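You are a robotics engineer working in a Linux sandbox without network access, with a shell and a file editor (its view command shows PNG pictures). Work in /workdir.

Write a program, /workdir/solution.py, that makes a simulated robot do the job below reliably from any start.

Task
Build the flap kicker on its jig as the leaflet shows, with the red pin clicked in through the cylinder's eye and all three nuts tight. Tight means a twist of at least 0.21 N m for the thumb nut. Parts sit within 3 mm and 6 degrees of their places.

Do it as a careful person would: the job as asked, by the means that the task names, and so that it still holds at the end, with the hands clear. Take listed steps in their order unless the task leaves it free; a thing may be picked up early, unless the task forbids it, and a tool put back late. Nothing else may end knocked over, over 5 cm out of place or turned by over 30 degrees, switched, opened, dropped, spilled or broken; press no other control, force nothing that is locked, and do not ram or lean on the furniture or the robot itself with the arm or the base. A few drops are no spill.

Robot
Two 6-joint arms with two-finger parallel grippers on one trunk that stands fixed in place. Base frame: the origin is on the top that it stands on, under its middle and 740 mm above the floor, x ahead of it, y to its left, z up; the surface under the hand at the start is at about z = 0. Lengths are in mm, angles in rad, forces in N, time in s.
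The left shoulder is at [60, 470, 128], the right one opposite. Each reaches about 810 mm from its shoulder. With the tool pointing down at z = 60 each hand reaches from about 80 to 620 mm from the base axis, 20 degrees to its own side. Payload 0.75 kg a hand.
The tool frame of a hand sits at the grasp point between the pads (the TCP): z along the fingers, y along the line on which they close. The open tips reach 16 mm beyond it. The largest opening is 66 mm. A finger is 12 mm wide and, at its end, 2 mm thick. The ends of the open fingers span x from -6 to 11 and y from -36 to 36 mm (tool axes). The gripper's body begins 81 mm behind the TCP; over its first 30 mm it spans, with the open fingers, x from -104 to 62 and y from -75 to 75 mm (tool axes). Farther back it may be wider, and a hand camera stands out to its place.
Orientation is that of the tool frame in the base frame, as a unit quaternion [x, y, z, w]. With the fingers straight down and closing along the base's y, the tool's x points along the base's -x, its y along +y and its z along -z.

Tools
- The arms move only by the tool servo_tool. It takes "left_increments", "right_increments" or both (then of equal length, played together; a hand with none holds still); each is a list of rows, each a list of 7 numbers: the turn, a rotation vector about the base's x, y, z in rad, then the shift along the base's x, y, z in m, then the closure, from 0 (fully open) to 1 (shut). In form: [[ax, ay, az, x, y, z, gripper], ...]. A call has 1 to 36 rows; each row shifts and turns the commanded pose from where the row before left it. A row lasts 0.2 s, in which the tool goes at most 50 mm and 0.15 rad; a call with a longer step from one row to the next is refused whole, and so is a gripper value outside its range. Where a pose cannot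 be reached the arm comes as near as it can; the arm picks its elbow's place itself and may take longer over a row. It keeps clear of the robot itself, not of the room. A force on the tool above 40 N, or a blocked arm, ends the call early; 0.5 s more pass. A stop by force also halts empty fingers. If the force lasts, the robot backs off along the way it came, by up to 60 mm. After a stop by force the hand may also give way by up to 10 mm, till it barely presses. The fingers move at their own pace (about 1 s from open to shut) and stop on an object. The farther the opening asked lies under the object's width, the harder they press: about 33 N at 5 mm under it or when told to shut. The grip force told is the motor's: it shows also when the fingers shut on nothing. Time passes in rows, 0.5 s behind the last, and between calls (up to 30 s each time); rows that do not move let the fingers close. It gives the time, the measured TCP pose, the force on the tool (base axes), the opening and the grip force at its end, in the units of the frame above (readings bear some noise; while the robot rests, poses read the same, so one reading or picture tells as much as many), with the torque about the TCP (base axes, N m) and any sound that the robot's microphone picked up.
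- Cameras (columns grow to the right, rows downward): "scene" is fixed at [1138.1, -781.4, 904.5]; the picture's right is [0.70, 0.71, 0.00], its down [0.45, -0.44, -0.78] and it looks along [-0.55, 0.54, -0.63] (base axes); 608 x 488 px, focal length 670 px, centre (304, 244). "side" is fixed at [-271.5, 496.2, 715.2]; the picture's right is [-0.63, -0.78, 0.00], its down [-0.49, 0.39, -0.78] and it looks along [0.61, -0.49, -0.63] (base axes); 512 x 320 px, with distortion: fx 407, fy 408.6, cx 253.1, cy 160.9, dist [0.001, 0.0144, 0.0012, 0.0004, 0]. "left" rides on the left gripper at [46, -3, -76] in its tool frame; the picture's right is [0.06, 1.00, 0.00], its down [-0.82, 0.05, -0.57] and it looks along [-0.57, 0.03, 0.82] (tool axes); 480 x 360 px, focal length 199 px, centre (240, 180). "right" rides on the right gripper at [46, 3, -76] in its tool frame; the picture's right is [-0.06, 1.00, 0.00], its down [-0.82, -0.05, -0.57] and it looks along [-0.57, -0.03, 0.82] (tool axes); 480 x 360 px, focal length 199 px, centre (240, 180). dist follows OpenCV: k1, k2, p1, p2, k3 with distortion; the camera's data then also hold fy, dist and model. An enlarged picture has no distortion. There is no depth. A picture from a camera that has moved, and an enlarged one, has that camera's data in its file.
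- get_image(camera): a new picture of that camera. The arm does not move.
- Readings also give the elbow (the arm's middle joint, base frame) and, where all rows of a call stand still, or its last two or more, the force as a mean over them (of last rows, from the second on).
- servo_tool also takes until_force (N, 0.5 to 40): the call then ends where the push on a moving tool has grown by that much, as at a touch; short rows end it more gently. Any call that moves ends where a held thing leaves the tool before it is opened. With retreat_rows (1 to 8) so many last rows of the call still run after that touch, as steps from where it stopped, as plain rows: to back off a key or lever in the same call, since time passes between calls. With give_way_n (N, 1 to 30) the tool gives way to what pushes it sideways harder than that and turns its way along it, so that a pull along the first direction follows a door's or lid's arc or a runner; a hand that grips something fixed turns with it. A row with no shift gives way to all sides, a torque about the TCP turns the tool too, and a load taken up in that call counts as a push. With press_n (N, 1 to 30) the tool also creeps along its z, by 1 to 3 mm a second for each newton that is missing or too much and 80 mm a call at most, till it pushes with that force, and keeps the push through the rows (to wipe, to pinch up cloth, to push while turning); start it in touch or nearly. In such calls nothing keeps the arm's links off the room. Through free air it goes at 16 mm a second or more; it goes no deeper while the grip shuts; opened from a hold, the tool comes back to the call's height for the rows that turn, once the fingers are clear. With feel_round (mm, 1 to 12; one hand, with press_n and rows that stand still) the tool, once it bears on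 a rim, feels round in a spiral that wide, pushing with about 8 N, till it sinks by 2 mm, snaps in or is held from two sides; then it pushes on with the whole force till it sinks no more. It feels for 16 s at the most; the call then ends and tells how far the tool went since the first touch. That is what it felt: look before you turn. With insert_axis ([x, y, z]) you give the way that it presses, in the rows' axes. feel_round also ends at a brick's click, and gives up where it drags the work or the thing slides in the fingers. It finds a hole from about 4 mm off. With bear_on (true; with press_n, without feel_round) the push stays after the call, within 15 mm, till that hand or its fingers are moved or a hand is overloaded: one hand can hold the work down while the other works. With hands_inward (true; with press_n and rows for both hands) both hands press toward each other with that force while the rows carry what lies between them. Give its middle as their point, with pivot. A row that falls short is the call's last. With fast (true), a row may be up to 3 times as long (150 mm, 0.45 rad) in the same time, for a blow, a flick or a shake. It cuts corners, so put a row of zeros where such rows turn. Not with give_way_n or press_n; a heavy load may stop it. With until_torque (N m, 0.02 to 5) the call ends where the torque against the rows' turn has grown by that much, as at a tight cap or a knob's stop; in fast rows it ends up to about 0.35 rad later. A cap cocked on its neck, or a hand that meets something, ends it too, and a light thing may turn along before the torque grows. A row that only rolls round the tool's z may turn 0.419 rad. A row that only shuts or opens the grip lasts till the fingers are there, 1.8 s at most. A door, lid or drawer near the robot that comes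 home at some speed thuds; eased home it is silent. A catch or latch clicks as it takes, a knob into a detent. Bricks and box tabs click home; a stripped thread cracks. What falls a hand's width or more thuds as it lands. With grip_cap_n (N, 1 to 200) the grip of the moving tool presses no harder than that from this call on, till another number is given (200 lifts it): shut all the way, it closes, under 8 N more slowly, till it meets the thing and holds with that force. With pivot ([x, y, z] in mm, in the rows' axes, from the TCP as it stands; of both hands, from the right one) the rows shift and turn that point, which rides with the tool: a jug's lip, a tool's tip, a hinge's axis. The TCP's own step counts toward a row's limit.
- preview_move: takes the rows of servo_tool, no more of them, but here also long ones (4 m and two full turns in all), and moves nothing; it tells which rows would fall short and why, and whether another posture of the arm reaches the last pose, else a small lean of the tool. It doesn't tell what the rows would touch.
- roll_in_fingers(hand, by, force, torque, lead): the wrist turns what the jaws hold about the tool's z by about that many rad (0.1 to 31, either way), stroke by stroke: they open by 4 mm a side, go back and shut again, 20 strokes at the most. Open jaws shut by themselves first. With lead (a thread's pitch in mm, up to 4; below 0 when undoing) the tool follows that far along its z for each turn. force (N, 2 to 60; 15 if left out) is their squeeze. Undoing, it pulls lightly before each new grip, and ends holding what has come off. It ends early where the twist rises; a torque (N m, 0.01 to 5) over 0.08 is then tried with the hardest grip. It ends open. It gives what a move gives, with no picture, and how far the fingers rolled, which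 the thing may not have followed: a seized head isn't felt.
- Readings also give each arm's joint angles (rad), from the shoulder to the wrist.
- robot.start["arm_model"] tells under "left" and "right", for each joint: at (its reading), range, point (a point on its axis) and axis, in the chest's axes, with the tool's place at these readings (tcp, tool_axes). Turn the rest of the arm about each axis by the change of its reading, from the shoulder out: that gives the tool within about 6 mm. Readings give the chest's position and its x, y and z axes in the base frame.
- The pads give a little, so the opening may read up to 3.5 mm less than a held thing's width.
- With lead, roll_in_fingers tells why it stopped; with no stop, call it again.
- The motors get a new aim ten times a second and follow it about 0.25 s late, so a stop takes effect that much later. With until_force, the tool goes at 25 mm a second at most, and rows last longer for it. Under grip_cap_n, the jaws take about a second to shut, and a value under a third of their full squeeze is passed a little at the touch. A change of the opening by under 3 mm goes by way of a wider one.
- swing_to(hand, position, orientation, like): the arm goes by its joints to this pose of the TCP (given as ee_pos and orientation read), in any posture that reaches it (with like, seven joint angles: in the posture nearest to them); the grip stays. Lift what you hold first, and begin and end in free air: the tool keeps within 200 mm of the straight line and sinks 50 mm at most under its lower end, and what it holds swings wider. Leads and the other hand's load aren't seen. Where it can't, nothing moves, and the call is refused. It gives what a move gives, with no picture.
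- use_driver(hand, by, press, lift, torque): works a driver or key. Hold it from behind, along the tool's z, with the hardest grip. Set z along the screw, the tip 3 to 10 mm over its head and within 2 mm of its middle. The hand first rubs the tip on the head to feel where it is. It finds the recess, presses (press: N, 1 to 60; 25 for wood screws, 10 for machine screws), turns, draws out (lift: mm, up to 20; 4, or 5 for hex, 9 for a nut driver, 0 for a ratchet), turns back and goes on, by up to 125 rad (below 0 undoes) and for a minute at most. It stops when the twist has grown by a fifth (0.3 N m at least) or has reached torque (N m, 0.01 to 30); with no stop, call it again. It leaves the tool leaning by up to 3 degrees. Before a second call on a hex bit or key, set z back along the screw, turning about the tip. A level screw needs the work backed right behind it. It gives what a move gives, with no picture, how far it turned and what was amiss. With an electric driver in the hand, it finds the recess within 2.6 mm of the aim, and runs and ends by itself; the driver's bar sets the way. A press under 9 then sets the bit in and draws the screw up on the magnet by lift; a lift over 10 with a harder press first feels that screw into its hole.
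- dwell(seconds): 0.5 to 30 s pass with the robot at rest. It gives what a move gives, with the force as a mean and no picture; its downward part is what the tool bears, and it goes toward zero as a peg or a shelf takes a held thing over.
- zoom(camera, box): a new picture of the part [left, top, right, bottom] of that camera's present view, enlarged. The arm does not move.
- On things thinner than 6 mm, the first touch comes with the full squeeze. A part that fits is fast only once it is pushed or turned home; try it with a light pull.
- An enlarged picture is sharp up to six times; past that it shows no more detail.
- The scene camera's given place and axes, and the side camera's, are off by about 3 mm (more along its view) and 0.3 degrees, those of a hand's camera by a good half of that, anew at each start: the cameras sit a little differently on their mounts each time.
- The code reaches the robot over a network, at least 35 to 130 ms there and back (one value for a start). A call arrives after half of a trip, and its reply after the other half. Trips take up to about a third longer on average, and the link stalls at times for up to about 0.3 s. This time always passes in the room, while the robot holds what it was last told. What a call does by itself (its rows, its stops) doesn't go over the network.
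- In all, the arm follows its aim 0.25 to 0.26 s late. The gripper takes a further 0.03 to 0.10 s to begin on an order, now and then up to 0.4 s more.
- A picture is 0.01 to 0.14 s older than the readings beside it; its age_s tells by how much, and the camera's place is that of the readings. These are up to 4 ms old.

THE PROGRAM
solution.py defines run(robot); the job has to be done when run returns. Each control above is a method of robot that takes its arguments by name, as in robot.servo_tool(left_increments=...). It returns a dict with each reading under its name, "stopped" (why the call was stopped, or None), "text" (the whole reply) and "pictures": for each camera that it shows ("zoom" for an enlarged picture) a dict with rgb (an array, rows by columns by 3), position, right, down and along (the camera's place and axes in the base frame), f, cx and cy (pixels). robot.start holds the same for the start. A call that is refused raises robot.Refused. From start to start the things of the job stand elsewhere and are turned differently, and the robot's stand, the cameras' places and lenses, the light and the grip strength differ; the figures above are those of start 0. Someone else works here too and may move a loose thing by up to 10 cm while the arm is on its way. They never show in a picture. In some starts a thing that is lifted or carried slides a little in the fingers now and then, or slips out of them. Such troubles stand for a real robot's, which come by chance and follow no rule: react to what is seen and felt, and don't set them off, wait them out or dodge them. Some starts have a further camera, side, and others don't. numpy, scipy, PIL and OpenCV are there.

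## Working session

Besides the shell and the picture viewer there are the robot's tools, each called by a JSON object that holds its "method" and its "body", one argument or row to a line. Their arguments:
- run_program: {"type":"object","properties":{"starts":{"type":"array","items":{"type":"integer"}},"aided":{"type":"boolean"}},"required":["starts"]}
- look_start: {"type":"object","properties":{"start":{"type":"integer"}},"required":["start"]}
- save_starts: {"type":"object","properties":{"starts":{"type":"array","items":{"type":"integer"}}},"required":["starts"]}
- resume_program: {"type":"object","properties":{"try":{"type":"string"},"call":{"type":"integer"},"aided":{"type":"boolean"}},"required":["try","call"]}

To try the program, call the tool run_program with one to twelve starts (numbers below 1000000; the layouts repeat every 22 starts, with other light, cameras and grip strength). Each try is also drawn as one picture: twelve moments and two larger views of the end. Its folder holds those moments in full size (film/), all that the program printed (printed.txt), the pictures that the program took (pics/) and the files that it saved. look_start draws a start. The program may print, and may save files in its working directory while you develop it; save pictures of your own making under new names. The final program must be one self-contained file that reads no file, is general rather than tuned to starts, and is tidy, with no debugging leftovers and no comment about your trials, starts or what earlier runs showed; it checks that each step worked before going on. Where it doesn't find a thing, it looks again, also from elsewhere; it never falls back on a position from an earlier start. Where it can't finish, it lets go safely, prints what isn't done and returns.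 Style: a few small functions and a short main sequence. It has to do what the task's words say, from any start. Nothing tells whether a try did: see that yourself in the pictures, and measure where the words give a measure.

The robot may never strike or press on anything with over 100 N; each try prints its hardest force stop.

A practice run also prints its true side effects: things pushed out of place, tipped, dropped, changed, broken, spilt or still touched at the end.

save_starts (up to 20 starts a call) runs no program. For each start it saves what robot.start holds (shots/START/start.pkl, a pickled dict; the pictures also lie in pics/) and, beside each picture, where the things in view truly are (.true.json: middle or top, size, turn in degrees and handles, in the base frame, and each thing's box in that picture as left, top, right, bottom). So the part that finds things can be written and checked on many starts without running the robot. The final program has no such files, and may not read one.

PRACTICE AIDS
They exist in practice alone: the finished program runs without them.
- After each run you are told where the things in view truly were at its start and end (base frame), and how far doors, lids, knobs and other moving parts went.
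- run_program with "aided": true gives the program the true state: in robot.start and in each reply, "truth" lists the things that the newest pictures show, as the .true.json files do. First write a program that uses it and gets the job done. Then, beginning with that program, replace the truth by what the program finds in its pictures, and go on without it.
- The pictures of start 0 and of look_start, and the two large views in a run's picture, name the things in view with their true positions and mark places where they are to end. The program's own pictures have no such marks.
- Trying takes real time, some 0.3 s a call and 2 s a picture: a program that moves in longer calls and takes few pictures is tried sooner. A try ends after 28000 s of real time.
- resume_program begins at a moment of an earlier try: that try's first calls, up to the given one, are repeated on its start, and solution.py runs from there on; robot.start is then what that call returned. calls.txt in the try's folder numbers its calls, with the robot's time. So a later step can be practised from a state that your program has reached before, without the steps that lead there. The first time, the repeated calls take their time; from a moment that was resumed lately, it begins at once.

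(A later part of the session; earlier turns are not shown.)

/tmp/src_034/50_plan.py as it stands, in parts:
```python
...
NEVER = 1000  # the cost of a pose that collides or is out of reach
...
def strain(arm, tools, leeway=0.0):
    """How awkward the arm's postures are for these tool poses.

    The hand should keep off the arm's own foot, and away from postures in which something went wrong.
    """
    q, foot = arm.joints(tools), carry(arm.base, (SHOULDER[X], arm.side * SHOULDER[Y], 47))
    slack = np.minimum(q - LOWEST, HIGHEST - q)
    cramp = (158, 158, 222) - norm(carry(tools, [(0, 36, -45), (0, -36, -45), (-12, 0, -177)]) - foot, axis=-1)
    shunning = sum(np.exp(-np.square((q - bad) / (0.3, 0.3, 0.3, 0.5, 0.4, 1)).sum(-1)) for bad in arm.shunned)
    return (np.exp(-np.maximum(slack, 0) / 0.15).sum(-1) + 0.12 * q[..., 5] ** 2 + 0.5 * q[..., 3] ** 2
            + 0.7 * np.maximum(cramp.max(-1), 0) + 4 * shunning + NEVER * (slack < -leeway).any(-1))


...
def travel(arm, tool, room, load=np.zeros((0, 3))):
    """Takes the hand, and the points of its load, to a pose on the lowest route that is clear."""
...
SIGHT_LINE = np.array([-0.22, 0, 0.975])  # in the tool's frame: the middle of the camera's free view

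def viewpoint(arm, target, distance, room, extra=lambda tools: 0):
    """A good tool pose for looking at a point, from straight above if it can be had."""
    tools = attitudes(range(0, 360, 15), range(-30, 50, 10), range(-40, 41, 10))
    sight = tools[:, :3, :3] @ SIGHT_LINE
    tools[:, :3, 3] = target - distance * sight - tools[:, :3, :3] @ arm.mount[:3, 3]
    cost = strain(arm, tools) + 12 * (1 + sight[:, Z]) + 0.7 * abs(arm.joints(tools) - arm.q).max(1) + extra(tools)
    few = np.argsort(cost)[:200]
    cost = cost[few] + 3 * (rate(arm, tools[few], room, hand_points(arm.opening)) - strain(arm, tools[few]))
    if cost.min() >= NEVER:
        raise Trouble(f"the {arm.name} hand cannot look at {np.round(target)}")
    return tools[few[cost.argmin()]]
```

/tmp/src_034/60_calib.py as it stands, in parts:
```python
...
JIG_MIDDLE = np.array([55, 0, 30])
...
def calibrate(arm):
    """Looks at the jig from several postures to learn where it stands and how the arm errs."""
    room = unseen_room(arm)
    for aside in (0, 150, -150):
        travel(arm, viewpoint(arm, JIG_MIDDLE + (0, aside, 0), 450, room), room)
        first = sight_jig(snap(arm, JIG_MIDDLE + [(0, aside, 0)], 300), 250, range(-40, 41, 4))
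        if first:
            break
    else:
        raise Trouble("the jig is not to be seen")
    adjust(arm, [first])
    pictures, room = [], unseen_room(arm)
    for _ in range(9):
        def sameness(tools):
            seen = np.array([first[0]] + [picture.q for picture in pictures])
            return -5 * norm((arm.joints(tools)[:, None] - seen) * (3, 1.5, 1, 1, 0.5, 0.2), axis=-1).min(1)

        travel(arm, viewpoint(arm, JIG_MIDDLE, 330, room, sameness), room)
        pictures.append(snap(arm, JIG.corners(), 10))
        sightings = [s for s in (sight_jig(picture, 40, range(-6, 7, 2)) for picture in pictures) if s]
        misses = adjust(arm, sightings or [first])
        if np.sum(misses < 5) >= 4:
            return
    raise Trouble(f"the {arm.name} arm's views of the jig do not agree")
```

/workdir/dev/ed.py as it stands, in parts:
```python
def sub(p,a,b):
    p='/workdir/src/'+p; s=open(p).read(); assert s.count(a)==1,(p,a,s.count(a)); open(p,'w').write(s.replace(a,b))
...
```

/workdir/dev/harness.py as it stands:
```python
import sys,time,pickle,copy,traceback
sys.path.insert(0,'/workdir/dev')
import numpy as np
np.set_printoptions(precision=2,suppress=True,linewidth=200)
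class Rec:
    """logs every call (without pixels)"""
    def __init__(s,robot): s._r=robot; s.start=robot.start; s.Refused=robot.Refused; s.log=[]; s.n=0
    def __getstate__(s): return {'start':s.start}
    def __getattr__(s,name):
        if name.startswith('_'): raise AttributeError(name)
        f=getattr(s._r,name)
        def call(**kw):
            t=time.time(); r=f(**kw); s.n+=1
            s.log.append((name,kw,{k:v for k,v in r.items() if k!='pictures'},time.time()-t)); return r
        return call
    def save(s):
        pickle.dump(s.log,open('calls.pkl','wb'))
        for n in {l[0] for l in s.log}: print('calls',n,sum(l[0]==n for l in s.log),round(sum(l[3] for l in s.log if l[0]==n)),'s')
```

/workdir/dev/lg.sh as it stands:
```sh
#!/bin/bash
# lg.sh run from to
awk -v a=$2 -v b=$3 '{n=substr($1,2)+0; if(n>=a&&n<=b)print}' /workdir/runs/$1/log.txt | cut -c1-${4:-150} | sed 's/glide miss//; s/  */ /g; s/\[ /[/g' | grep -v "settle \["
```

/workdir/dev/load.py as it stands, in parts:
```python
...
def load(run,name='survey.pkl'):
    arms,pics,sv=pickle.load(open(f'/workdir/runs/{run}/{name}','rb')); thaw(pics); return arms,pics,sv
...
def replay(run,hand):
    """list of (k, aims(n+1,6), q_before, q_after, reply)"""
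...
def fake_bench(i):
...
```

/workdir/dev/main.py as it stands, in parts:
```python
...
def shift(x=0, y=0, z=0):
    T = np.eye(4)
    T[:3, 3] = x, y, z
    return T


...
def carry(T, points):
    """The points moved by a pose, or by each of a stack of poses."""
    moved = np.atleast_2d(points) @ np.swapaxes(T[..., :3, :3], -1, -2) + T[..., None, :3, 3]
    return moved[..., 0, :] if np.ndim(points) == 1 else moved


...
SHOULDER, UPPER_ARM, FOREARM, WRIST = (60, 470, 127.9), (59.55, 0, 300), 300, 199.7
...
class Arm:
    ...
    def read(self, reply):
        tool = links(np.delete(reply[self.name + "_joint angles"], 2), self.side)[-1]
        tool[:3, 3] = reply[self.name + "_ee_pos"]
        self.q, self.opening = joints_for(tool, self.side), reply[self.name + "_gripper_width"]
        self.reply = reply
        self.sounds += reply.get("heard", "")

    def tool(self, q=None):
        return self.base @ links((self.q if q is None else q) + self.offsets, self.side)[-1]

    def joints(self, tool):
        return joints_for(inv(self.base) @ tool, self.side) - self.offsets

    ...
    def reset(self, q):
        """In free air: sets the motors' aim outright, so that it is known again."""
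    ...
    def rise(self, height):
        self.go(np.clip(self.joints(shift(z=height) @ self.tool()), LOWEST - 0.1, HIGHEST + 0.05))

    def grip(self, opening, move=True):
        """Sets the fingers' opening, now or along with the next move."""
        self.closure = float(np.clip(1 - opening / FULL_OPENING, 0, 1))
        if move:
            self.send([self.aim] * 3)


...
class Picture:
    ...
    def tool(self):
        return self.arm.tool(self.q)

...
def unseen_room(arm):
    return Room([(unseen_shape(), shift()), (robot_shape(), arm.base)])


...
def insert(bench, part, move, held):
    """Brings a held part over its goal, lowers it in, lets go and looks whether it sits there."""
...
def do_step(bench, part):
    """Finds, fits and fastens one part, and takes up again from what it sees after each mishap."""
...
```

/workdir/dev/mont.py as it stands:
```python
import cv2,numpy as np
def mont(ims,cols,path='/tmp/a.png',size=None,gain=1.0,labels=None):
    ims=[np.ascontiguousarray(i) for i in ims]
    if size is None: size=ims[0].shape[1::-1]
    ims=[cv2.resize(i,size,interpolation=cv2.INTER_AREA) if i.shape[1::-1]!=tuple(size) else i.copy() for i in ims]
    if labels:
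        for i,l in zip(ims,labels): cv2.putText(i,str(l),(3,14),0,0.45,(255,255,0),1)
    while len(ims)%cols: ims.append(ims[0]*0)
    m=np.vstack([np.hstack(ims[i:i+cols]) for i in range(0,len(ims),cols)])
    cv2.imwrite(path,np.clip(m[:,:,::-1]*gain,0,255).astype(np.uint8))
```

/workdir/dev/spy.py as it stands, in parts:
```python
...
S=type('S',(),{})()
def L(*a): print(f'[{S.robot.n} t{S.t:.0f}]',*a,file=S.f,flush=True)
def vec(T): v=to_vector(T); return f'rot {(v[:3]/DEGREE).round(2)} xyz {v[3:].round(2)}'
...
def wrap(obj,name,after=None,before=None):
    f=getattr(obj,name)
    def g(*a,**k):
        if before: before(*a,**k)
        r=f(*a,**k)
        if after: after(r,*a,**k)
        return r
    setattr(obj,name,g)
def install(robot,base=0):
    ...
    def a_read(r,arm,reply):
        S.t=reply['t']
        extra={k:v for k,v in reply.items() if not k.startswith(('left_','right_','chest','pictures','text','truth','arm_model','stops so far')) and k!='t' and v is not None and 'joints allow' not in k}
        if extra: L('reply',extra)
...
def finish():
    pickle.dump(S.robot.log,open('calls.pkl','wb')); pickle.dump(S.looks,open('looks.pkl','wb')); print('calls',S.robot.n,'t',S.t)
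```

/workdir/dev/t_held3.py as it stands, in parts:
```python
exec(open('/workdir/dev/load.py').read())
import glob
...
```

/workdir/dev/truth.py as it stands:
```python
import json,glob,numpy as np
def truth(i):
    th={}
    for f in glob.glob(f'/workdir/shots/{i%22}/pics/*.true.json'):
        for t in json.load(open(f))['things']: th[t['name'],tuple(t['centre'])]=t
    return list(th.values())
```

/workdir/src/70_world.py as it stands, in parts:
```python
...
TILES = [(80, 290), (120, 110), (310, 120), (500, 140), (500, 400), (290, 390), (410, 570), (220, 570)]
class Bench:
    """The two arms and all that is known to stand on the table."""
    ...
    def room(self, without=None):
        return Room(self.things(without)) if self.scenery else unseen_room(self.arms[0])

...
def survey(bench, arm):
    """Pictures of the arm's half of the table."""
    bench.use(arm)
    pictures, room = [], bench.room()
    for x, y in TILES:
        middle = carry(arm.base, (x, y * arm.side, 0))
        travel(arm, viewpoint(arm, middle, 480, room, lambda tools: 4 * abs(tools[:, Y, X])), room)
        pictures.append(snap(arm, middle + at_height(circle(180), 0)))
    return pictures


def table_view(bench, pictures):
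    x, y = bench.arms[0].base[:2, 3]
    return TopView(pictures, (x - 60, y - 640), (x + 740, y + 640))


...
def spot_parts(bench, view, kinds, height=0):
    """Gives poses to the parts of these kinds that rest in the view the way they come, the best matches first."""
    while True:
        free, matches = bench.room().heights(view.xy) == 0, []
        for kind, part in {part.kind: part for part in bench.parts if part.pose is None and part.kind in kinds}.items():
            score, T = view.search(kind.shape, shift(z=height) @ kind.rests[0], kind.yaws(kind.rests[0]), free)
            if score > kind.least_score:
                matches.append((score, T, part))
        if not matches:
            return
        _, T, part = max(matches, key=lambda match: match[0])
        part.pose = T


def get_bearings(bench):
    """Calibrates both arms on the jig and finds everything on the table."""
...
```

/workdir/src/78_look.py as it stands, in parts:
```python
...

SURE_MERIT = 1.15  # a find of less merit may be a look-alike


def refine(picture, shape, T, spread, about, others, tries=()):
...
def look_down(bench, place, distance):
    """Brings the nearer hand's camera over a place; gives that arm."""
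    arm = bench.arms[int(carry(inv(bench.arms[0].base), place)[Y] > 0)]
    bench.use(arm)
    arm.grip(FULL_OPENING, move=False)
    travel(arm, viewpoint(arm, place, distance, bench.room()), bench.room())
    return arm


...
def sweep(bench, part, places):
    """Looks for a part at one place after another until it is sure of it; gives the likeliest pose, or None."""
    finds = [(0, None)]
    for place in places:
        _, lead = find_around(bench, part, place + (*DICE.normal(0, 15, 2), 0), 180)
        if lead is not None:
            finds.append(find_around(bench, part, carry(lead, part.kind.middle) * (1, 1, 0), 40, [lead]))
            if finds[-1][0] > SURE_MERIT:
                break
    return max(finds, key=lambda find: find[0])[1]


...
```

View /workdir/runs/037_start108/film.png

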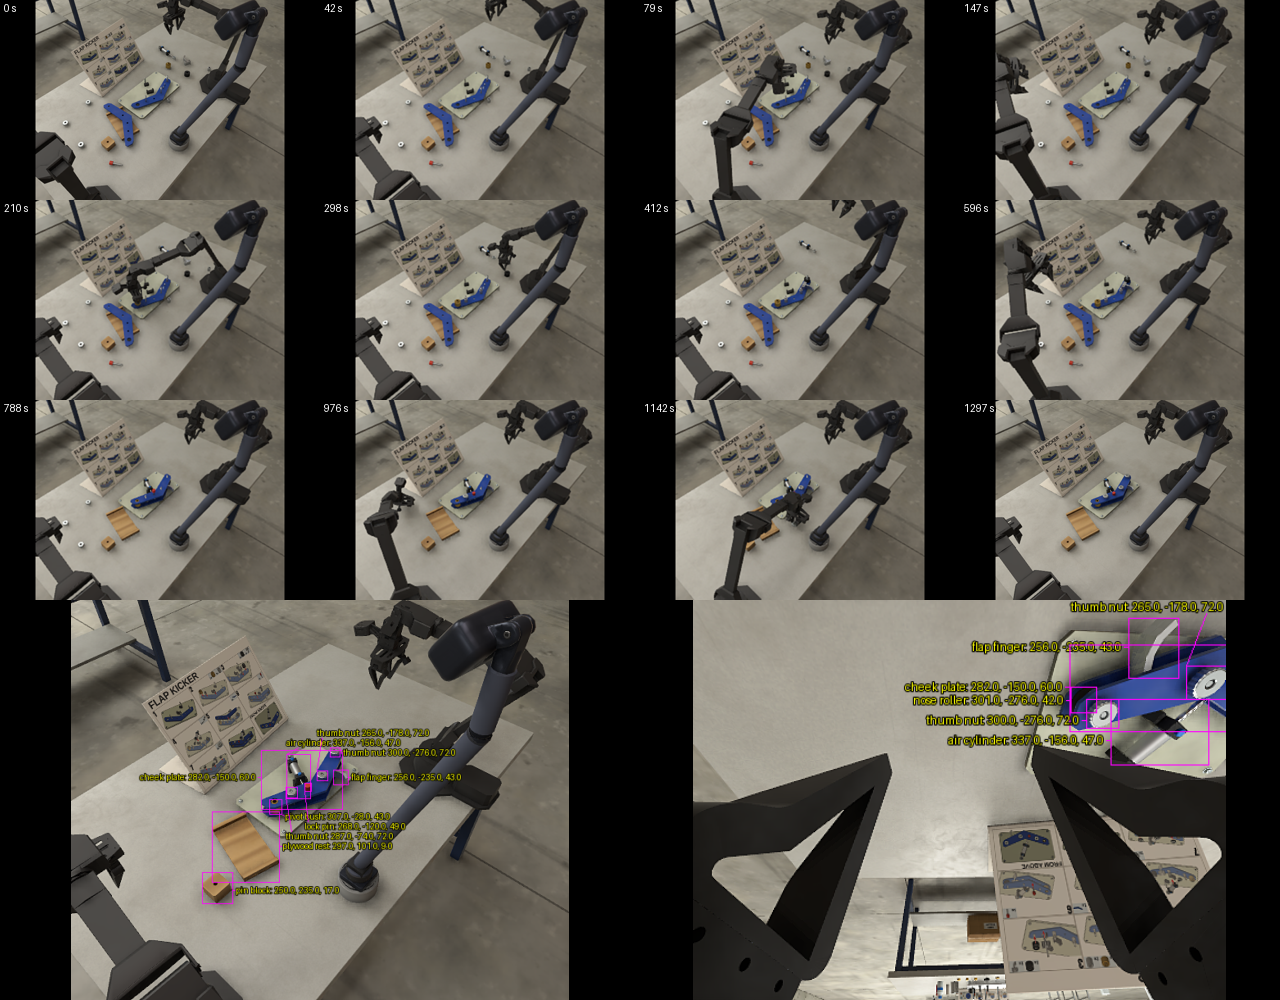

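```bash
cd /workdir; dev/lg.sh 037_start108 55 70 200; dev/lg.sh 037_start108 228 330 140 | head -150; sed -n 52,64p runs/037_start108/calls.txt | cut -c1-220
```

```text
[59 t108] CHECKPOINT 0
[59 t108] MOVE bush right w 34 tilt 0 0 [143. -255. 0.] [52. 122. 23.] True
[60 t123] reply {'left hand out of reach, approached as far as the arm can': 'row 2 (row 2: joint 5 at its end (1 is at the shoulder); short by 5.0 mm and 0.035 rad)'}
[60 t123] TROUBLE the left arm was stopped: out of reach
[61 t124] grip 77.9 -> 65.9 0.0
[65 t130] guesses []
[65 t130] FIND None
[67 t134] guesses [0.68, 0.67]
[68 t134] see_loose found 0.18 rot [0. -0. 1.13] xyz [0.82 1.56 0.02]
[68 t134] see_loose found 0.22 rot [3.36 -1. 0.46] xyz [0.49 0.82 0.18]
[69 t134] see_loose found 0.12 rot [0. -0. -2.61] xyz [2.04 -0.17 0.03]
[69 t134] see_loose found 0.13 rot [4.76 -3.03 -4.53] xyz [0.38 0.85 -2.1 ]
[69 t134] FIND None
[228 t362] <genexpr> found 0.93 rot [0.35 -1.1 -0.32] xyz [0.82 0.53 1.34]
[228 t362] SEATED True 0.0
[228 t362] CHECKPOINT 5
[228 t362] MOVE cylinder right w 26 tilt 0 0 [172. -354. 0.] [13. 30. 29.] True
[231 t371] see_loose found 0.00 rot [-0. 0. -0.08] xyz [-0.12 -0.38 0. ]
[231 t371] see_loose found 0.00 rot [-0.23 0.67 0.04] xyz [-0.31 -0.06 -0.24]
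[231 t371] TROUBLE the cylinder is not where it was
[232 t373] grip 77.9 -> 65.9 0.1
[236 t378] guesses [1.08, 0.82]
[237 t378] see_loose found 0.76 rot [-0.02 -0.02 -0.01] xyz [-0.42 1.4 0. ]
[237 t378] FIND (1.19, array([214., -415., -0.]), array([0., -0., 1.]))
[239 t386] guesses [1.16, 0.88]
[240 t386] see_loose found 0.66 rot [-0.02 -0.04 -0.37] xyz [-0.3 0.33 0.11]
[241 t386] see_loose found 0.62 rot [0.01 -0.03 -0.56] xyz [-1.79 0.38 -0.03]
[241 t386] see_loose found 0.61 rot [-0.54 -5.58 0.01] xyz [0.91 -0.12 0.36]
[241 t386] FIND (1.13, array([214., -415., 0.]), array([0., -0., 1.]))
[243 t391] guesses []
[243 t391] FIND None
[245 t412] guesses [1.07, 0.81]
[246 t412] see_loose found 0.67 rot [0.01 -0. -0.16] xyz [2.12 -0.47 0.15]
[247 t412] see_loose found 0.49 rot [0. 0.01 3.78] xyz [2.1 -0.43 0.17]
[247 t412] see_loose found 0.46 rot [-0.17 -1.33 -0.03] xyz [-1.26 0.18 0.96]
[247 t412] FIND (1.1, array([217., -417., 0.]), array([0., 0., 1.]))
[249 t419] guesses [1.13, 0.83]
[250 t419] see_loose found 0.68 rot [-0.01 -0.02 -0.26] xyz [-0.76 0.56 -0.04]
[251 t419] see_loose found 0.52 rot [0.01 -0.01 1.53] xyz [-0.74 -0.97 -0.1 ]
[251 t419] see_loose found 0.52 rot [0.2 -0.09 0.01] xyz [-0.01 -0.01 -0.33]
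[251 t419] FIND (1.13, array([214., -415., -0.]), array([0., -0., 1.]))
[253 t425] guesses []
[253 t425] FIND None
[255 t447] guesses []
[255 t447] FIND None
[257 t453] guesses []
[257 t453] FIND None
[259 t475] guesses [0.81, 0.79, 0.74, 0.73, 0.73, 0.73, 0.72, 0.7, 0.68, 0.68]
[260 t475] see_loose found 0.25 rot [-0.01 0. 1.32] xyz [0.35 1.58 -0.1 ]
[260 t475] see_loose found 0.26 rot [-2.56 -1.07 -0.38] xyz [0.5 0.27 0.05]
[261 t475] see_loose found 0.18 rot [0. 0. -0.41] xyz [0.73 -0.55 -0.02]
[261 t475] see_loose found 0.21 rot [-2.99 -0.94 -0.18] xyz [0.72 -1.21 0.15]
[262 t475] see_loose found 0.27 rot [0. -0.01 -2.94] xyz [2.87 3.88 0.05]
[262 t475] see_loose found 0.27 rot [-0.04 -0.22 -0.49] xyz [0.04 0.15 -0.13]
[263 t475] see_loose found 0.20 rot [-0. 0.01 0.28] xyz [4.36 1.88 0.02]
[263 t475] see_loose found 0.27 rot [1.32 4.37 3.9 ] xyz [-0.27 1.96 1.46]
[264 t475] see_loose found 0.22 rot [-0.01 -0. 0.52] xyz [0.42 -2.74 0.06]
[264 t475] see_loose found 0.26 rot [-2.27 0.29 2.83] xyz [-1.21 -0.45 1.82]
[265 t475] see_loose found 0.17 rot [0. 0.01 -0.84] xyz [1.36 -1.32 -0.05]
[265 t475] see_loose found 0.19 rot [0.97 0.17 -0.21] xyz [0.56 1.03 -1.34]
[266 t475] see_loose found 0.25 rot [-0. -0. 1.17] xyz [-1.29 -3.93 0.06]
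[266 t475] see_loose found 0.37 rot [-3. 7.41 -2.31] xyz [-1.92 -2.26 2.67]
[267 t475] see_loose found 0.23 rot [-0.01 -0. 0.73] xyz [0.78 4.25 0.03]
[267 t475] see_loose found 0.23 rot [-1.39 -0.38 -0.43] xyz [0.24 0.08 -1.09]
[268 t475] see_loose found 0.23 rot [0. 0. 0.85] xyz [0.81 -3.01 0. ]
[268 t475] see_loose found 0.24 rot [3.37 -0.4 -0.3 ] xyz [0.65 0.59 5.12]
[269 t475] see_loose found 0.15 rot [0. 0. 0.03] xyz [-0.42 -1.23 0.01]
[269 t475] see_loose found 0.17 rot [-1.83 1.38 0.67] xyz [1.91 0.42 0.13]
[269 t475] FIND None
[271 t505] guesses [0.74, 0.61, 0.61]
[272 t505] see_loose found 0.41 rot [0.01 -0.02 4.2 ] xyz [0.37 4.99 -0.01]
[272 t505] see_loose found 0.43 rot [1.94 -0.88 0.45] xyz [-0.68 -0.48 1.14]
[273 t505] see_loose found 0.26 rot [0. -0. -0.32] xyz [0.72 0.38 0.04]
[273 t505] see_loose found 0.26 rot [-0.03 0.03 0.09] xyz [-0.29 -0.11 0.81]
[274 t505] see_loose found 0.27 rot [0. 0. 0.13] xyz [-0.91 1.15 -0.08]
[274 t505] see_loose found 0.30 rot [-0.24 1.12 -0.17] xyz [-0.47 3.67 -1.22]
[274 t505] FIND None
[276 t529] guesses [0.86, 0.84, 0.76, 0.76, 0.76, 0.75, 0.75, 0.75, 0.74, 0.74]
[277 t529] see_loose found 0.27 rot [0. -0. -0.2] xyz [0.88 -0.49 0.13]
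[277 t529] see_loose found 0.31 rot [-1.07 -6.9 -0.95] xyz [1.1 -0.58 0.36]
[278 t529] see_loose found 0.31 rot [0. -0. -0.65] xyz [-3.83 -0.42 -0.12]
[278 t529] see_loose found 0.31 rot [-0.83 -0.94 -0.43] xyz [0.61 -0.27 -0.89]
[279 t529] see_loose found 0.30 rot [-0. 0. 0.14] xyz [1.37 -0.37 -0.02]
[279 t529] see_loose found 0.37 rot [-2.83 -1.56 -0.49] xyz [1.07 -4.19 -0.5 ]
[280 t529] see_loose found 0.37 rot [-0. -0.01 1.15] xyz [1.28 -0.07 0.03]
[280 t529] see_loose found 0.37 rot [-2.62 3.94 0.04] xyz [-0.42 -0.31 0.31]
[281 t529] see_loose found 0.31 rot [-0.01 -0.01 -0.21] xyz [1.77 4.69 -0.02]
[281 t529] see_loose found 0.34 rot [-0.95 6.58 -0.34] xyz [-0.19 -0.01 2.71]
[282 t529] see_loose found 0.30 rot [-0.01 0. 3.17] xyz [-5.16 -0.61 -0.08]
[282 t529] see_loose found 0.30 rot [-0.43 -0.13 0.03] xyz [0.27 0.08 -1.16]
[283 t529] see_loose found 0.34 rot [-0. 0. -0.29] xyz [0.51 -0.41 -0.05]
[283 t529] see_loose found 0.32 rot [-1.23 0.21 -0.27] xyz [0.39 -0.28 -1. ]
[284 t529] see_loose found 0.31 rot [-0. 0. 0.33] xyz [0.39 0.44 0.11]
[284 t529] see_loose found 0.33 rot [1.26 -3.61 0.11] xyz [-3.93 0.17 1.31]
[285 t529] see_loose found 0.21 rot [0. -0. 0.11] xyz [-4.24 1.78 0.06]
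[285 t529] see_loose found 0.21 rot [0.09 1.44 -0.25] xyz [-0.94 -3.99 1.46]
[286 t529] see_loose found 0.19 rot [0. -0. 0.19] xyz [1.73 -0.33 0.03]
[286 t529] see_loose found 0.22 rot [-0.72 1.15 2.55] xyz [0.87 -0.72 -0.58]
[286 t529] FIND None
[290 t562] guesses [0.62]
[291 t562] see_loose found 0.16 rot [-0. -0. -1.8] xyz [-3.39 0.22 0.05]
[291 t562] see_loose found 0.22 rot [-2.25 0.8 -0.38] xyz [0.99 0.2 -0.93]
[291 t562] FIND None
[293 t576] guesses [0.8, 0.75, 0.74, 0.73, 0.72, 0.7, 0.69, 0.69, 0.68, 0.68]
[294 t576] see_loose found 0.27 rot [0. 0. 0.61] xyz [0.24 -3.44 0.05]
[294 t576] see_loose found 0.28 rot [2.29 -1.44 0.62] xyz [0.03 -0.35 0.13]
[295 t576] see_loose found 0.13 rot [-0. -0. -0.35] xyz [0.34 0.42 -0. ]
[295 t576] see_loose found 0.14 rot [0.76 0.26 0.26] xyz [-1.09 0.11 -0.8 ]
[296 t576] see_loose found 0.26 rot [-0. 0. -2.75] xyz [1.13 0.92 -0.02]
[296 t576] see_loose found 0.31 rot [-15.97 -3.62 -0.71] xyz [0.01 -0.21 -0.25]
[297 t576] see_loose found 0.21 rot [0. 0. 1.23] xyz [0.21 -0.66 0.04]
[297 t576] see_loose found 0.24 rot [-2.38 2.47 -0.69] xyz [-0.27 -0.81 0.3 ]
[298 t576] see_loose found 0.34 rot [-0. -0. -0.73] xyz [-0.58 -0.5 0.03]
[298 t576] see_loose found 0.34 rot [-0.23 -1.34 -1.06] xyz [0.69 -0.13 -5.71]
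[299 t576] see_loose found 0.22 rot [-0. -0. -0.29] xyz [0.93 3.19 0.09]
[299 t576] see_loose found 0.25 rot [6.23 -0.08 -0.74] xyz [-0.71 0.71 -0.75]
[300 t576] see_loose found 0.20 rot [0. 0. 0.56] xyz [-4.13 1.37 0.01]
[300 t576] see_loose found 0.23 rot [-1.21 0.34 0.02] xyz [-2.51 -0.45 -0.94]
[301 t576] see_loose found 0.20 rot [-0. 0. 1.36] xyz [0.64 2.35 0.01]
[301 t576] see_loose found 0.30 rot [-15.22 -5.64 1.06] xyz [3.6 1.48 -0.8 ]
[302 t576] see_loose found 0.19 rot [-0. 0. 0.1] xyz [0.48 0.87 -0.05]
[302 t576] see_loose found 0.19 rot [-0.33 -0.15 0.61] xyz [0.84 0.58 -0.15]
[303 t576] see_loose found 0.19 rot [-0. -0. -0.11] xyz [-0.53 1.33 0.08]
[303 t576] see_loose found 0.24 rot [-9.8 1.96 -0.56] xyz [-1.08 1.86 1.43]
[303 t576] FIND None
[305 t605] guesses [0.77, 0.72, 0.71, 0.7, 0.68, 0.67, 0.66, 0.65, 0.65, 0.65]
[306 t605] see_loose found 0.28 rot [0. 0. -0.48] xyz [-1.99 -6.01 0.09]
[306 t605] see_loose found 0.27 rot [0.92 -0.69 0.31] xyz [0.2 0.14 0.48]
[307 t605] see_loose found 0.25 rot [0. 0.01 -0.71] xyz [0.57 -1.35 -0.05]
[307 t605] see_loose found 0.28 rot [1.66 -0.23 -0.18] xyz [0.89 -1.37 -4.69]
[308 t605] see_loose found 0.15 rot [0. -0. -0.39] xyz [3.92 -0.26 -0.01]
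[308 t605] see_loose found 0.17 rot [1.15 -4.28 -1.11] xyz [-0.34 0.77 6.57]
[309 t605] see_loose found 0.23 rot [0. -0. 0.15] xyz [-6.65 0.47 -0.02]
[309 t605] see_loose found 0.23 rot [0.51 0.05 0. ] xyz [-0.38 0.04 0.1 ]
[310 t605] see_loose found 0.17 rot [-0. 0.01 -0.04] xyz [2.51 -0.22 0. ]
[310 t605] see_loose found 0.18 rot [-1.33 1.56 -0.65] xyz [0.54 -0.25 -0.3 ]
[311 t605] see_loose found 0.13 rot [-0. 0. 0.62] xyz [1.27 -0.45 0.03]
[311 t605] see_loose found 0.14 rot [-0.63 0.24 0.19] xyz [0.19 -0.07 0.68]
[312 t605] see_loose found 0.23 rot [0.01 0. 2.28] xyz [-0.9 4.63 -0.03]
[312 t605] see_loose found 0.25 rot [7.36 3.96 1.11] xyz [0.14 0.34 0.08]
[313 t605] see_loose found 0.18 rot [0.01 0. -0.16] xyz [-0.08 0.09 -0.03]
[313 t605] see_loose found 0.20 rot [-5.66 -3.35 -0.36] xyz [-0.35 0.31 -0.66]
[314 t605] see_loose found 0.15 rot [0. 0.01 -0.39] xyz [1.45 -0.13 -0.05]
[314 t605] see_loose found 0.20 rot [-1.86 1.14 -0.13] xyz [0.99 -0.97 5.17]
[315 t605] see_loose found 0.18 rot [-0.01 0.01 -1.44] xyz [-0.19 -0.45 -0.01]
[315 t605] see_loose found 0.21 rot [-3.12 2. -1.34] xyz [0.73 -0.67 -0.62]
[315 t605] FIND None
[317 t626] guesses []
[317 t626] FIND None
[319 t632] guesses [0.68]
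[320 t632] see_loose found 0.15 rot [0. 0. 0.62] xyz [0.23 0.96 -0.04]
[320 t632] see_loose found 0.15 rot [-0.99 -2.6 0.65] xyz [0.45 -0.09 -0.05]
[320 t632] FIND None
[322 t646] guesses []
[322 t646] FIND None
[324 t659] guesses []
[324 t659] FIND None
[326 t664] guesses []
[326 t664] FIND None
[326 t664] MOVE cylinder right w 26 tilt 5 5 [214. -415. -0.] [13. 30. 29.] True
[330 t677] see_loose found 0.77 rot [-0. 0. 0.15] xyz [-0.16 -0.36 0.19]
52 95.7 s servo_tool
53 96.0 s zoom
54 98.2 s servo_tool
55 98.3 s zoom
56 100.5 s servo_tool
57 100.6 s zoom
58 107.5 s servo_tool
59 107.5 s zoom
60 123.2 s servo_tool
61 124.4 s servo_tool
62 126.0 s servo_tool
63 126.7 s swing_to
64 130.1 s servo_tool
```

```bash
cd /workdir; cat > /tmp/t.py <<'E'
exec(open('/workdir/dev/load.py').read())
np.set_printoptions(precision=3,suppress=True,linewidth=150)
R=replay('037_start108','left')
for k,A,q0,q,r in R:
    if k in (57,59): print(k,q0,q,len(A)); print(A[:5],A[-2:])
import json
st=pickle.load(open('/workdir/shots/0/start.pkl','rb'))
print([j['range'] for j in st['arm_model']['left']['joints']] if 'joints' in st['arm_model']['left'] else st['arm_model']['left'])
E
python /tmp/t.py; dev/lg.sh 037_start74 325 365 230 | head -60
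```

```text
57 [ 0.452 -0.335  1.545 -0.503  1.753 -2.783] [ 2.609 -0.947  1.725  0.188  2.606  2.795] 32
[[ 0.444 -0.333  1.521 -0.508  1.755 -2.789]
 [ 0.435 -0.359  1.539 -0.5    1.759 -2.755]
 [ 0.412 -0.373  1.544 -0.49   1.767 -2.704]
 [ 0.379 -0.393  1.55  -0.477  1.78  -2.629]
 [ 0.345 -0.414  1.556 -0.463  1.792 -2.555]] [[ 2.609 -0.949  1.722  0.183  2.615  2.763]
 [ 2.602 -0.946  1.723  0.177  2.611  2.772]]
59 [ 2.609 -0.947  1.725  0.188  2.606  2.795] [ 2.238 -0.952  1.728  0.094  2.53   2.419] 22
[[ 2.602 -0.946  1.723  0.177  2.611  2.772]
 [-0.578 -0.946  1.722 -0.108  2.181 -0.566]
 [-0.606 -0.946  1.722 -0.125  2.246 -0.576]
 [-0.647 -0.946  1.722 -0.151  2.338 -0.594]
 [-0.687 -0.945  1.722 -0.183  2.43  -0.617]] [[ 0.093 -0.546  1.991 -0.029  1.574 -0.002]
 [ 0.066 -0.542  1.994 -0.031  1.568 -0.035]]
{'at': [0.89692, 0.25063, 0.0, 1.1952, 0.0014, 1.71863, 0.89064], 'range': [[-3.05433, 3.05433], [-1.81514, 1.22173], [0.0, 0.0], [0.03491, 3.10669], [-3.05433, 3.05433], [-1.8326, 2.19911], [-3.05433, 3.05433]], 'point': [[60.0, 470.0, -48.0], [60.0, 470.0, 0.0], [60.0, 470.0, 0.0], [142.4, 366.8, 275.9], [266.3, 211.7, 300.8], [328.2, 134.2, 313.2], [326.6, 136.0, 208.5]], 'axis': [[0.0, 0.0, -1.0], [0.7814, 0.6241, 0.0], [0.0, 0.0, 0.0], [0.7814, 0.6241, 0.0], [-0.6192, 0.7753, -0.1245], [0.7815, 0.6239, -0.0014], [0.0155, -0.0171, 0.9997]], 'slides': [False, False, False, False, False, False, False], 'tcp': [325.2, 137.6, 113.6], 'tool_axes': [[-0.9999, 0.0054, 0.0148], [0.0057, 0.9998, 0.017], [-0.0147, 0.0171, -0.9997]]}
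[327 t537] grip 40 -> 39.5 0.0
[330 t543] grip 0 -> 28.0 23.2
[333 t549] grip 40 -> 39.6 0.1
[336 t555] grip 0 -> 28.0 24.2
[339 t561] grip 40 -> 40.1 0.0
[342 t567] grip 0 -> 27.8 23.3
[344 t573] reply {'stopped': 'stopped in row 15 (left hand): the held thing left the tool; the commanded pose is now the measured one', 'stopped in row 15 (left hand)': 'the held thing left the tool; the commanded pose is now the 
[344 t573] TROUBLE the left arm was stopped: stopped in row 15 (left hand): the held thing left the tool; the commanded pose is now the measured one
[345 t574] grip 12.0 -> 11.9 0.0
[346 t576] release [-0.2 1.2 -4.2] z 139.2 F [0. -1. -4.]
[347 t578] grip 66 -> 65.7 0.1
[350 t584] see_assembly found 0.77 rot [-0.04 0.15 -0.09] xyz [-0.49 0.53 -0.03]
[351 t586] grip 40 -> 39.6 0.1
[352 t588] approach [1.5 -1.9 0.5] z 106.9 F [1. -1. 3.]
[353 t590] approach [-1.3 0.4 0.6] z 94.0 F [0. 0. 3.]
[354 t591] approach [-0.7 0.5 0.1] z 84.4 F [0. -0. 3.]
[355 t592] grip 40 -> 39.6 0.0
[358 t595] grip 0 -> 28.3 23.9
[360 t597] TW 0.1 27.7
[361 t598] TW 0.19 27.7
[362 t599] TW 0.36 27.7
[363 t600] TW 0.34 27.7
[364 t600] TW 0.1 27.6
[365 t601] TW 0.16 27.4
```

```bash
cd /workdir; for s in 108 130 106 71 74 69; do echo == $s $(grep "grip 0 ->" runs/037_start$s/log.txt | tail -1 | awk '{print $NF}'); grep " TW \|CHECKPOINT \(9\|10\)" runs/037_start$s/log.txt | awk '{ if ($3=="TW") printf "%s ",$4; else printf "| "} END{print ""}'; grep "SEATED" -B1 runs/037_start$s/log.txt | grep found | awk '{printf "%s ",$5} END{print ""}';  grep "see_held" runs/037_start$s/log.txt | awk '{printf "%s ",$5} END{print ""}'; grep "see_loose" runs/037_start$s/log.txt | head -30| awk '{printf "%s ",$5} END{print ""}'; done; dev/lg.sh 037_start106 178 200 140 | head -30;  dev/lg.sh 037_start71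 132 150 140 | head -30
```

```text
== 108 32.7
0.48 | 0.29 0.44 0.6 | 0.39 0.48 
1.00 0.88 0.97 0.93 0.93 0.79 0.98 0.93 0.91 0.84 0.89 0.77 0.88 0.87 0.85 
0.99 0.84 0.86 0.92 0.95 0.95 0.86 0.82 0.97 0.99 0.95 0.87 0.87 0.90 0.93 
0.18 0.22 0.12 0.13 0.48 0.49 0.26 0.27 0.07 0.11 0.18 0.19 0.10 0.10 0.11 0.12 0.35 0.33 0.27 0.26 0.24 0.28 0.25 0.24 0.29 0.42 0.97 0.95 0.97 0.93 
== 130 22.7
0.26 0.28 0.14 0.18 0.35 0.36 | 0.4 0.4 0.2 | 0.31 0.42 0.4 0.32 
1.00 0.89 0.94 0.90 0.95 0.82 0.99 0.92 0.96 0.80 0.96 0.90 0.89 0.87 0.88 
0.99 0.88 0.89 0.91 0.97 0.97 0.88 0.89 0.82 0.97 0.98 0.91 0.88 0.94 0.96 0.92 
0.98 0.85 0.96 0.81 0.96 0.84 1.00 0.72 0.80 0.93 0.93 0.89 
== 106 33.3
0.44 0.36 0.18 0.39 0.55 | 0.53 | 0.19 0.28 0.51 
1.00 0.95 0.91 0.89 0.95 0.75 0.99 0.97 0.30 0.76 0.84 0.89 0.85 0.94 0.82 
0.99 0.85 0.86 0.94 0.95 0.96 0.80 0.88 0.96 1.00 0.95 0.82 0.92 0.90 0.92 
0.97 0.84 0.68 0.87 0.68 0.93 0.96 0.01 0.01 0.72 0.54 0.51 0.80 0.55 0.53 0.81 1.00 0.84 0.77 0.89 0.82 0.87 
== 71 33.1
0.32 0.25 0.3 0.45 0.46 | 0.35 0.17 0.27 0.37 0.52 | 0.5 
1.00 0.93 0.84 0.89 0.91 0.69 0.91 0.88 0.88 0.83 0.85 0.80 0.86 0.92 0.82 
0.98 0.86 0.90 0.91 0.93 0.89 0.79 0.75 0.84 0.84 0.89 0.86 0.83 0.85 0.85 0.96 
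0.96 0.87 0.89 0.10 0.10 0.93 0.80 0.78 0.90 0.85 0.99 0.82 0.82 0.73 0.91 0.89 
== 74 24.1
0.1 0.19 0.36 0.34 0.1 0.16 | 0.19 0.27 0.31 0.09 0.26 0.12 0.25 0.37 0.34 0.33 | 0.33 0.44 0.38 0.2 
0.99 0.93 0.92 0.89 0.94 0.81 0.97 0.86 0.99 0.91 0.78 0.64 0.81 0.89 0.88 
0.92 0.88 0.89 0.93 0.95 0.94 0.83 0.80 0.91 1.00 0.96 0.82 0.76 0.94 0.87 
0.99 0.76 0.83 0.89 0.91 0.83 1.00 0.84 0.86 0.79 0.89 
== 69 32.7
0.35 0.47 | 0.27 0.27 0.49 | 0.59 
0.96 0.92 0.91 0.89 0.93 0.81 0.98 0.78 0.95 0.92 0.85 0.90 0.81 0.80 0.53 
0.98 0.85 0.90 0.93 0.94 0.95 0.87 0.85 0.79 0.83 0.81 0.89 0.89 0.84 0.91 0.81 
0.98 0.78 0.71 0.81 0.90 0.81 0.99 0.54 0.71 0.88 0.87 0.77 
[178 t269] grip 66 -> 66.1 0.0
[179 t269] <genexpr> found 0.95 rot [-0.26 0.33 -0.19] xyz [-0.2 -0.47 1.85]
[179 t269] SEATED True 0.0
[179 t269] CHECKPOINT 5
[179 t269] MOVE cylinder right w 26 tilt 0 0 [91. -195. 0.] [13. 30. 29.] True
[181 t274] see_loose found 0.01 rot [-0. -0. -0.12] xyz [-0.29 -0.03 0. ]
[181 t274] see_loose found 0.01 rot [-0.14 -0.72 -0.08] xyz [0.03 0.04 -0.04]
[181 t274] TROUBLE the cylinder is not where it was
[182 t276] grip 78.1 -> 66.1 0.2
[186 t281] guesses [1.15, 0.88, 0.68, 0.62]
[187 t281] see_loose found 0.72 rot [-0.01 -0.01 0.44] xyz [-1.94 0.47 0.43]
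[188 t281] see_loose found 0.54 rot [0.01 -0.01 0.22] xyz [-1.88 0.81 0.02]
[188 t281] see_loose found 0.51 rot [0.28 -0.63 -0.08] xyz [-0.1 -0.1 2.46]
[188 t281] FIND (1.18, array([31., -216., 0.]), array([0., 0., 1.]))
[190 t303] guesses [1.03, 0.92]
[191 t303] see_loose found 0.80 rot [-0.01 -0.01 0.36] xyz [1.58 0.59 0.47]
[192 t303] see_loose found 0.55 rot [-0.01 -0. 0.59] xyz [1.46 0.47 -0.1 ]
[192 t303] see_loose found 0.53 rot [-5.65 0.35 -0.59] xyz [0.04 0.06 -1.1 ]
[192 t303] FIND (1.21, array([35., -217., 0.]), array([0., 0., 1.]))
[192 t303] MOVE cylinder right w 26 tilt 5 5 [35. -217. 0.] [13. 30. 29.] True
[194 t311] see_loose found 0.81 rot [-0.03 -0.01 0.04] xyz [-0.01 0.11 -0.52]
[195 t313] approach [-1.1 0.4 -1.8] z 46.8 F [1. 1. 3.]
[196 t315] approach [0.4 -0.5 -0.2] z 33.4 F [1. -0. 3.]
[197 t316] approach [0.7 -0.3 0.6] z 25.2 F [1. 2. 3.]
[198 t318] grip 0 -> 24.7 33.3
[132 t220] grip 66 -> 66.1 0.1
[133 t220] <genexpr> found 0.84 rot [-0.15 0.3 -0. ] xyz [-0.06 -0.15 0.56]
[133 t220] SEATED True 0.0
[133 t220] CHECKPOINT 3
[133 t220] MOVE roller right w 36 tilt 0 0 [-114. -113. 0.] [45. -126. 30.] True
[135 t223] see_loose found 0.10 rot [-0. -0. 0.] xyz [-0.01 3.09 0.05]
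[135 t223] see_loose found 0.10 rot [0.08 0.31 0. ] xyz [-0.69 0.23 0.32]
[135 t223] TROUBLE the roller is not where it was
[136 t224] grip 78.1 -> 66.1 0.2
[140 t229] guesses [1.41, 1.05, 1.01, 0.96, 0.92, 0.91, 0.9, 0.89, 0.87, 0.87]
[141 t229] see_loose found 0.93 rot [-0.02 0. -0. ] xyz [-0.58 -1.16 0.21]
[141 t229] FIND (1.49, array([-82., -38., 0.]), array([-0., -0., 1.]))
[143 t233] guesses [1.37, 0.92, 0.9, 0.9, 0.89, 0.88, 0.87, 0.85]
[144 t233] see_loose found 0.80 rot [0. 0. 0.] xyz [0.79 0.26 0.52]
[144 t233] FIND (1.35, array([-82., -38., 1.]), array([-0., 0., 1.]))
[144 t233] MOVE roller right w 36 tilt 5 5 [-82. -38. 1.] [45. -126. 30.] True
[146 t237] see_loose found 0.78 rot [0. 0. -0.] xyz [-0.27 0.08 0.3 ]
[147 t239] approach [0.7 0.7 -0.2] z 48.3 F [1. 1. 3.]
[148 t241] approach [0.8 -0.1 -0.2] z 33.3 F [0. 1. 2.]
[149 t242] approach [0.2 -0.2 -1. ] z 23.5 F [2. 1. 3.]
[150 t244] grip 0 -> 34.4 32.9
```

```bash
cd /workdir; cat dev/ed.py; python - <<'E'
exec(open('/workdir/dev/ed.py').read())
sub('50_plan.py','''    The hand should keep off the arm's own foot, and away from postures in which something went wrong.
''','''    The hand should keep off the arm's own foot, the wrist off the axis of the waist, and the arm away from postures
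    in which something went wrong.
''')
sub('50_plan.py','''    shunning = sum(''','''    overhead = 90 - norm((carry(tools, (0, 0, -WRIST)) - foot)[..., :2], axis=-1)
    shunning = sum(''')
sub('50_plan.py','''            + 0.7 * np.maximum(cramp.max(-1), 0) + 4 * shunning + NEVER * (slack < -leeway).any(-1))''',
'''            + 0.7 * np.maximum(cramp.max(-1), 0) + 0.3 * np.maximum(overhead, 0) + 4 * shunning
            + NEVER * (slack < -leeway).any(-1))''')
sub('70_world.py','''        part.pose = T


def get_bearings''','''        part.pose, part.last_seen = T, carry(T, part.kind.middle)


def get_bearings''')
sub('70_world.py','(x - 60, y - 640), (x + 740, y + 640)','(x - 60, y - 680), (x + 740, y + 680)')
sub('78_look.py','''SURE_MERIT = 1.15  # a find of less merit may be a look-alike

''','''SURE_MARGIN = 0.2  # a find whose merit is not this far above the least may be a look-alike

''')
sub('78_look.py','''            if finds[-1][0] > SURE_MERIT:''','''            if finds[-1][0] > part.kind.least_found + 0.4 * part.kind.least_score + SURE_MARGIN:''')
E
dev/build.sh; cat > /tmp/t.py <<'E'
exec(open('/workdir/dev/load.py').read())
np.set_printoptions(precision=2,suppress=True,linewidth=150)
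for i in (20,3):
  b=fake_bench(i); room=unseen_room(b.arms[0])
  for arm in b.arms:
    for x,y in TILES:
        middle = carry(arm.base, (x, y * arm.side, 0))
        T=viewpoint(arm, middle, 480, room, lambda tools: 4 * abs(tools[:, Y, X])); arm.q=arm.joints(T)
        w=carry(T,(0,0,-WRIST))-carry(arm.base,(60,470*arm.side,0))
        print(arm.name,(x,y),arm.q,round(norm(w[:2])),'sight',(T[:3,:3]@SIGHT_LINE).round(2))
E
python /tmp/t.py
```

```text
def sub(p,a,b):
    p='/workdir/src/'+p; s=open(p).read(); assert s.count(a)==1,(p,a,s.count(a)); open(p,'w').write(s.replace(a,b))
def cut(p,a,b,new):
    p='/workdir/src/'+p; s=open(p).read(); i=s.index(a); j=s.index(b,i) if b else len(s); open(p,'w').write(s[:i]+new+s[j:])
right (80, 290) [ 0.79 -0.63  1.57  0.14  2.08 -2.28] 113 sight [-0.22  0.17 -0.96]
right (120, 110) [ 1.5  -0.19  1.23 -0.17  1.91 -1.72] 261 sight [-0.05  0.17 -0.98]
right (310, 120) [ 1.17 -0.18  1.29 -0.25  1.73 -2.08] 272 sight [ 0.12  0.17 -0.98]
right (500, 140) [ 0.86 -0.12  1.35 -0.26  1.43 -2.36] 305 sight [ 0.29  0.17 -0.94]
right (500, 400) [ 0.72 -0.25  1.48 -0.47  1.62 -2.47] 267 sight [ 0.29 -0.17 -0.94]
right (290, 390) [ 0.78 -0.63  1.59 -0.26  1.91 -2.48] 118 sight [ 0.13 -0.   -0.99]
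right (410, 570) [ 0.45 -0.32  1.52 -0.47  1.77 -2.76] 240 sight [ 0.11 -0.33 -0.94]
right (220, 570) [ 0.45 -0.3   1.44 -0.37  2.12 -2.87] 243 sight [-0.22 -0.33 -0.92]
left (80, 290) [ 0.79 -0.63  1.57  0.14  2.08 -2.28] 113 sight [-0.22 -0.17 -0.96]
left (120, 110) [ 1.5  -0.19  1.23 -0.17  1.91 -1.72] 261 sight [-0.05 -0.17 -0.98]
left (310, 120) [ 1.17 -0.18  1.29 -0.25  1.73 -2.08] 272 sight [ 0.12 -0.17 -0.98]
left (500, 140) [ 0.86 -0.12  1.35 -0.26  1.43 -2.36] 305 sight [ 0.29 -0.17 -0.94]
left (500, 400) [ 0.72 -0.25  1.48 -0.47  1.62 -2.47] 267 sight [ 0.29  0.17 -0.94]
left (290, 390) [ 0.78 -0.63  1.59 -0.26  1.91 -2.48] 118 sight [ 0.13 -0.   -0.99]
left (410, 570) [ 0.45 -0.32  1.52 -0.47  1.77 -2.76] 240 sight [ 0.11  0.33 -0.94]
left (220, 570) [ 0.45 -0.3   1.44 -0.37  2.12 -2.87] 243 sight [-0.22  0.33 -0.92]
right (80, 290) [ 0.79 -0.63  1.57  0.14  2.08 -2.28] 113 sight [-0.22  0.17 -0.96]
right (120, 110) [ 1.5  -0.19  1.23 -0.17  1.91 -1.72] 261 sight [-0.05  0.17 -0.98]
right (310, 120) [ 1.17 -0.18  1.29 -0.25  1.73 -2.08] 272 sight [ 0.12  0.17 -0.98]
right (500, 140) [ 0.86 -0.12  1.35 -0.26  1.43 -2.36] 305 sight [ 0.29  0.17 -0.94]
right (500, 400) [ 0.72 -0.25  1.48 -0.47  1.62 -2.47] 267 sight [ 0.29 -0.17 -0.94]
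right (290, 390) [ 0.78 -0.63  1.59 -0.26  1.91 -2.48] 118 sight [ 0.13 -0.   -0.99]
right (410, 570) [ 0.45 -0.32  1.52 -0.47  1.77 -2.76] 240 sight [ 0.11 -0.33 -0.94]
right (220, 570) [ 0.45 -0.3   1.44 -0.37  2.12 -2.87] 243 sight [-0.22 -0.33 -0.92]
left (80, 290) [ 0.79 -0.63  1.57  0.14  2.08 -2.28] 113 sight [-0.22 -0.17 -0.96]
left (120, 110) [ 1.5  -0.19  1.23 -0.17  1.91 -1.72] 261 sight [-0.05 -0.17 -0.98]
left (310, 120) [ 1.17 -0.18  1.29 -0.25  1.73 -2.08] 272 sight [ 0.12 -0.17 -0.98]
left (500, 140) [ 0.86 -0.12  1.35 -0.26  1.43 -2.36] 305 sight [ 0.29 -0.17 -0.94]
left (500, 400) [ 0.72 -0.25  1.48 -0.47  1.62 -2.47] 267 sight [ 0.29  0.17 -0.94]
left (290, 390) [ 0.78 -0.63  1.59 -0.26  1.91 -2.48] 118 sight [ 0.13 -0.   -0.99]
left (410, 570) [ 0.45 -0.32  1.52 -0.47  1.77 -2.76] 240 sight [ 0.11  0.33 -0.94]
left (220, 570) [ 0.45 -0.3   1.44 -0.37  2.12 -2.87] 243 sight [-0.22  0.33 -0.92]
```

```bash
cd /workdir; python - <<'E'
exec(open('/workdir/dev/ed.py').read())
sub('50_plan.py','''def viewpoint(arm, target, distance, room, extra=lambda tools: 0):
    """A good tool pose for looking at a point, from straight above if it can be had."""''','''def viewpoint(arm, target, distance, room, extra=lambda tools: 0):
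    """A good tool pose for looking at a point, from straight above if it can be had."""''')
open('/workdir/src/50_plan.py','a').write('''def look_at(arm, target, distance, room, extra=lambda tools: 0):
    """Turns the hand's camera on a point, from another posture if the arm is stopped on its way."""
    for _ in range(3):
        try:
            return travel(arm, viewpoint(arm, target, distance, room, extra), room)
        except Trouble:
            arm.shunned.append(arm.q)
            arm.reset(arm.q)


''')
sub('60_calib.py','travel(arm, viewpoint(arm, JIG_MIDDLE + (0, aside, 0), 450, room), room)','look_at(arm, JIG_MIDDLE + (0, aside, 0), 450, room)')
sub('60_calib.py','travel(arm, viewpoint(arm, JIG_MIDDLE, 330, room, sameness), room)','look_at(arm, JIG_MIDDLE, 330, room, sameness)')
sub('70_world.py','travel(arm, viewpoint(arm, middle, 480, room, lambda tools: 4 * abs(tools[:, Y, X])), room)','look_at(arm, middle, 480, room, lambda tools: 4 * abs(tools[:, Y, X]))')
sub('78_look.py','travel(arm, viewpoint(arm, place, distance, bench.room()), bench.room())','look_at(arm, place, distance, bench.room())')
E
tail -22 src/50_plan.py | cat -A | cut -c1-100 | tail -16; dev/build.sh
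cat > dev/lab2.py <<'E'
import sys; sys.path.insert(0,'/workdir/dev')
from spy import *
NAMES={'top plate':'cheek plate','cylinder':'air cylinder','bush':'pivot bush','flap finger':'flap finger','pin':'lock pin','roller':'nose roller','nut':'thumb nut','sleeve':'spacer sleeve'}
WHICH=(6,); UPTO=7
def run(robot):
    robot=install(robot)
    rng=np.random.default_rng(int(abs(robot.start['left_ee_pos'][0])*1000+abs(robot.start['right_ee_pos'][1])*77))
    trav=main.travel; dropped=set()
    def drop(arm,tool,room,*load):
        f=sys._getframe(1)
        if f.f_code.co_name=='insert' and S.part in WHICH and S.part not in dropped:
            dropped.add(S.part); T=arm.tool(); q=arm.joints(shift(z=max(0,tool[2,3]-T[2,3]))@T); u=rng.uniform(0.35,1.0)
            mid=arm.tool(q+u*(arm.joints(tool)-q)); mid[2,3]=max(T[2,3],tool[2,3])
            trav(arm,mid,room,*load); L('DROP',S.part,round(u,2),mid[:3,3].round()); arm.grip(66); arm.rise(15); arm.grip(0)
        return trav(arm,tool,room,*load)
    main.travel=drop
    def true(bench,part):
        arm=next(a for a in bench.arms if not a.parked); tr=robot.get_image(camera='scene')['truth']; base=bench.arms[0].base
        return [(carry(base,np.array(t['centre'],float)).round(),t['yaw'],t.get('tilt')) for t in tr if t['name']==NAMES[part.kind.name]]
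    wrap(main,'search',lambda r,bench,part:L('SEEN',carry(part.pose,part.kind.middle).round(),vec(part.pose)),before=lambda bench,part:L('TRUE',true(bench,part)))
    main.print=lambda *a: L('PRINT',*a) if 'again' in str(a) else print(*a)
    try:
        bench=Bench(robot); main.get_bearings(bench)
        for part in bench.parts[:UPTO]: main.do_step(bench,part)
    except Exception: print(traceback.format_exc()[-300:])
    finish()
E
cp dev/lab2.py solution.py
```

```text
    cost = cost[few] + 3 * (rate(arm, tools[few], room, hand_points(arm.opening)) - strain(arm, tool
    if cost.min() >= NEVER:$
        raise Trouble(f"the {arm.name} hand cannot look at {np.round(target)}")$
    return tools[few[cost.argmin()]]$
$
$
def look_at(arm, target, distance, room, extra=lambda tools: 0):$
    """Turns the hand's camera on a point, from another posture if the arm is stopped on its way."""
    for _ in range(3):$
        try:$
            return travel(arm, viewpoint(arm, target, distance, room, extra), room)$
        except Trouble:$
            arm.shunned.append(arm.q)$
            arm.reset(arm.q)$
$
$
```

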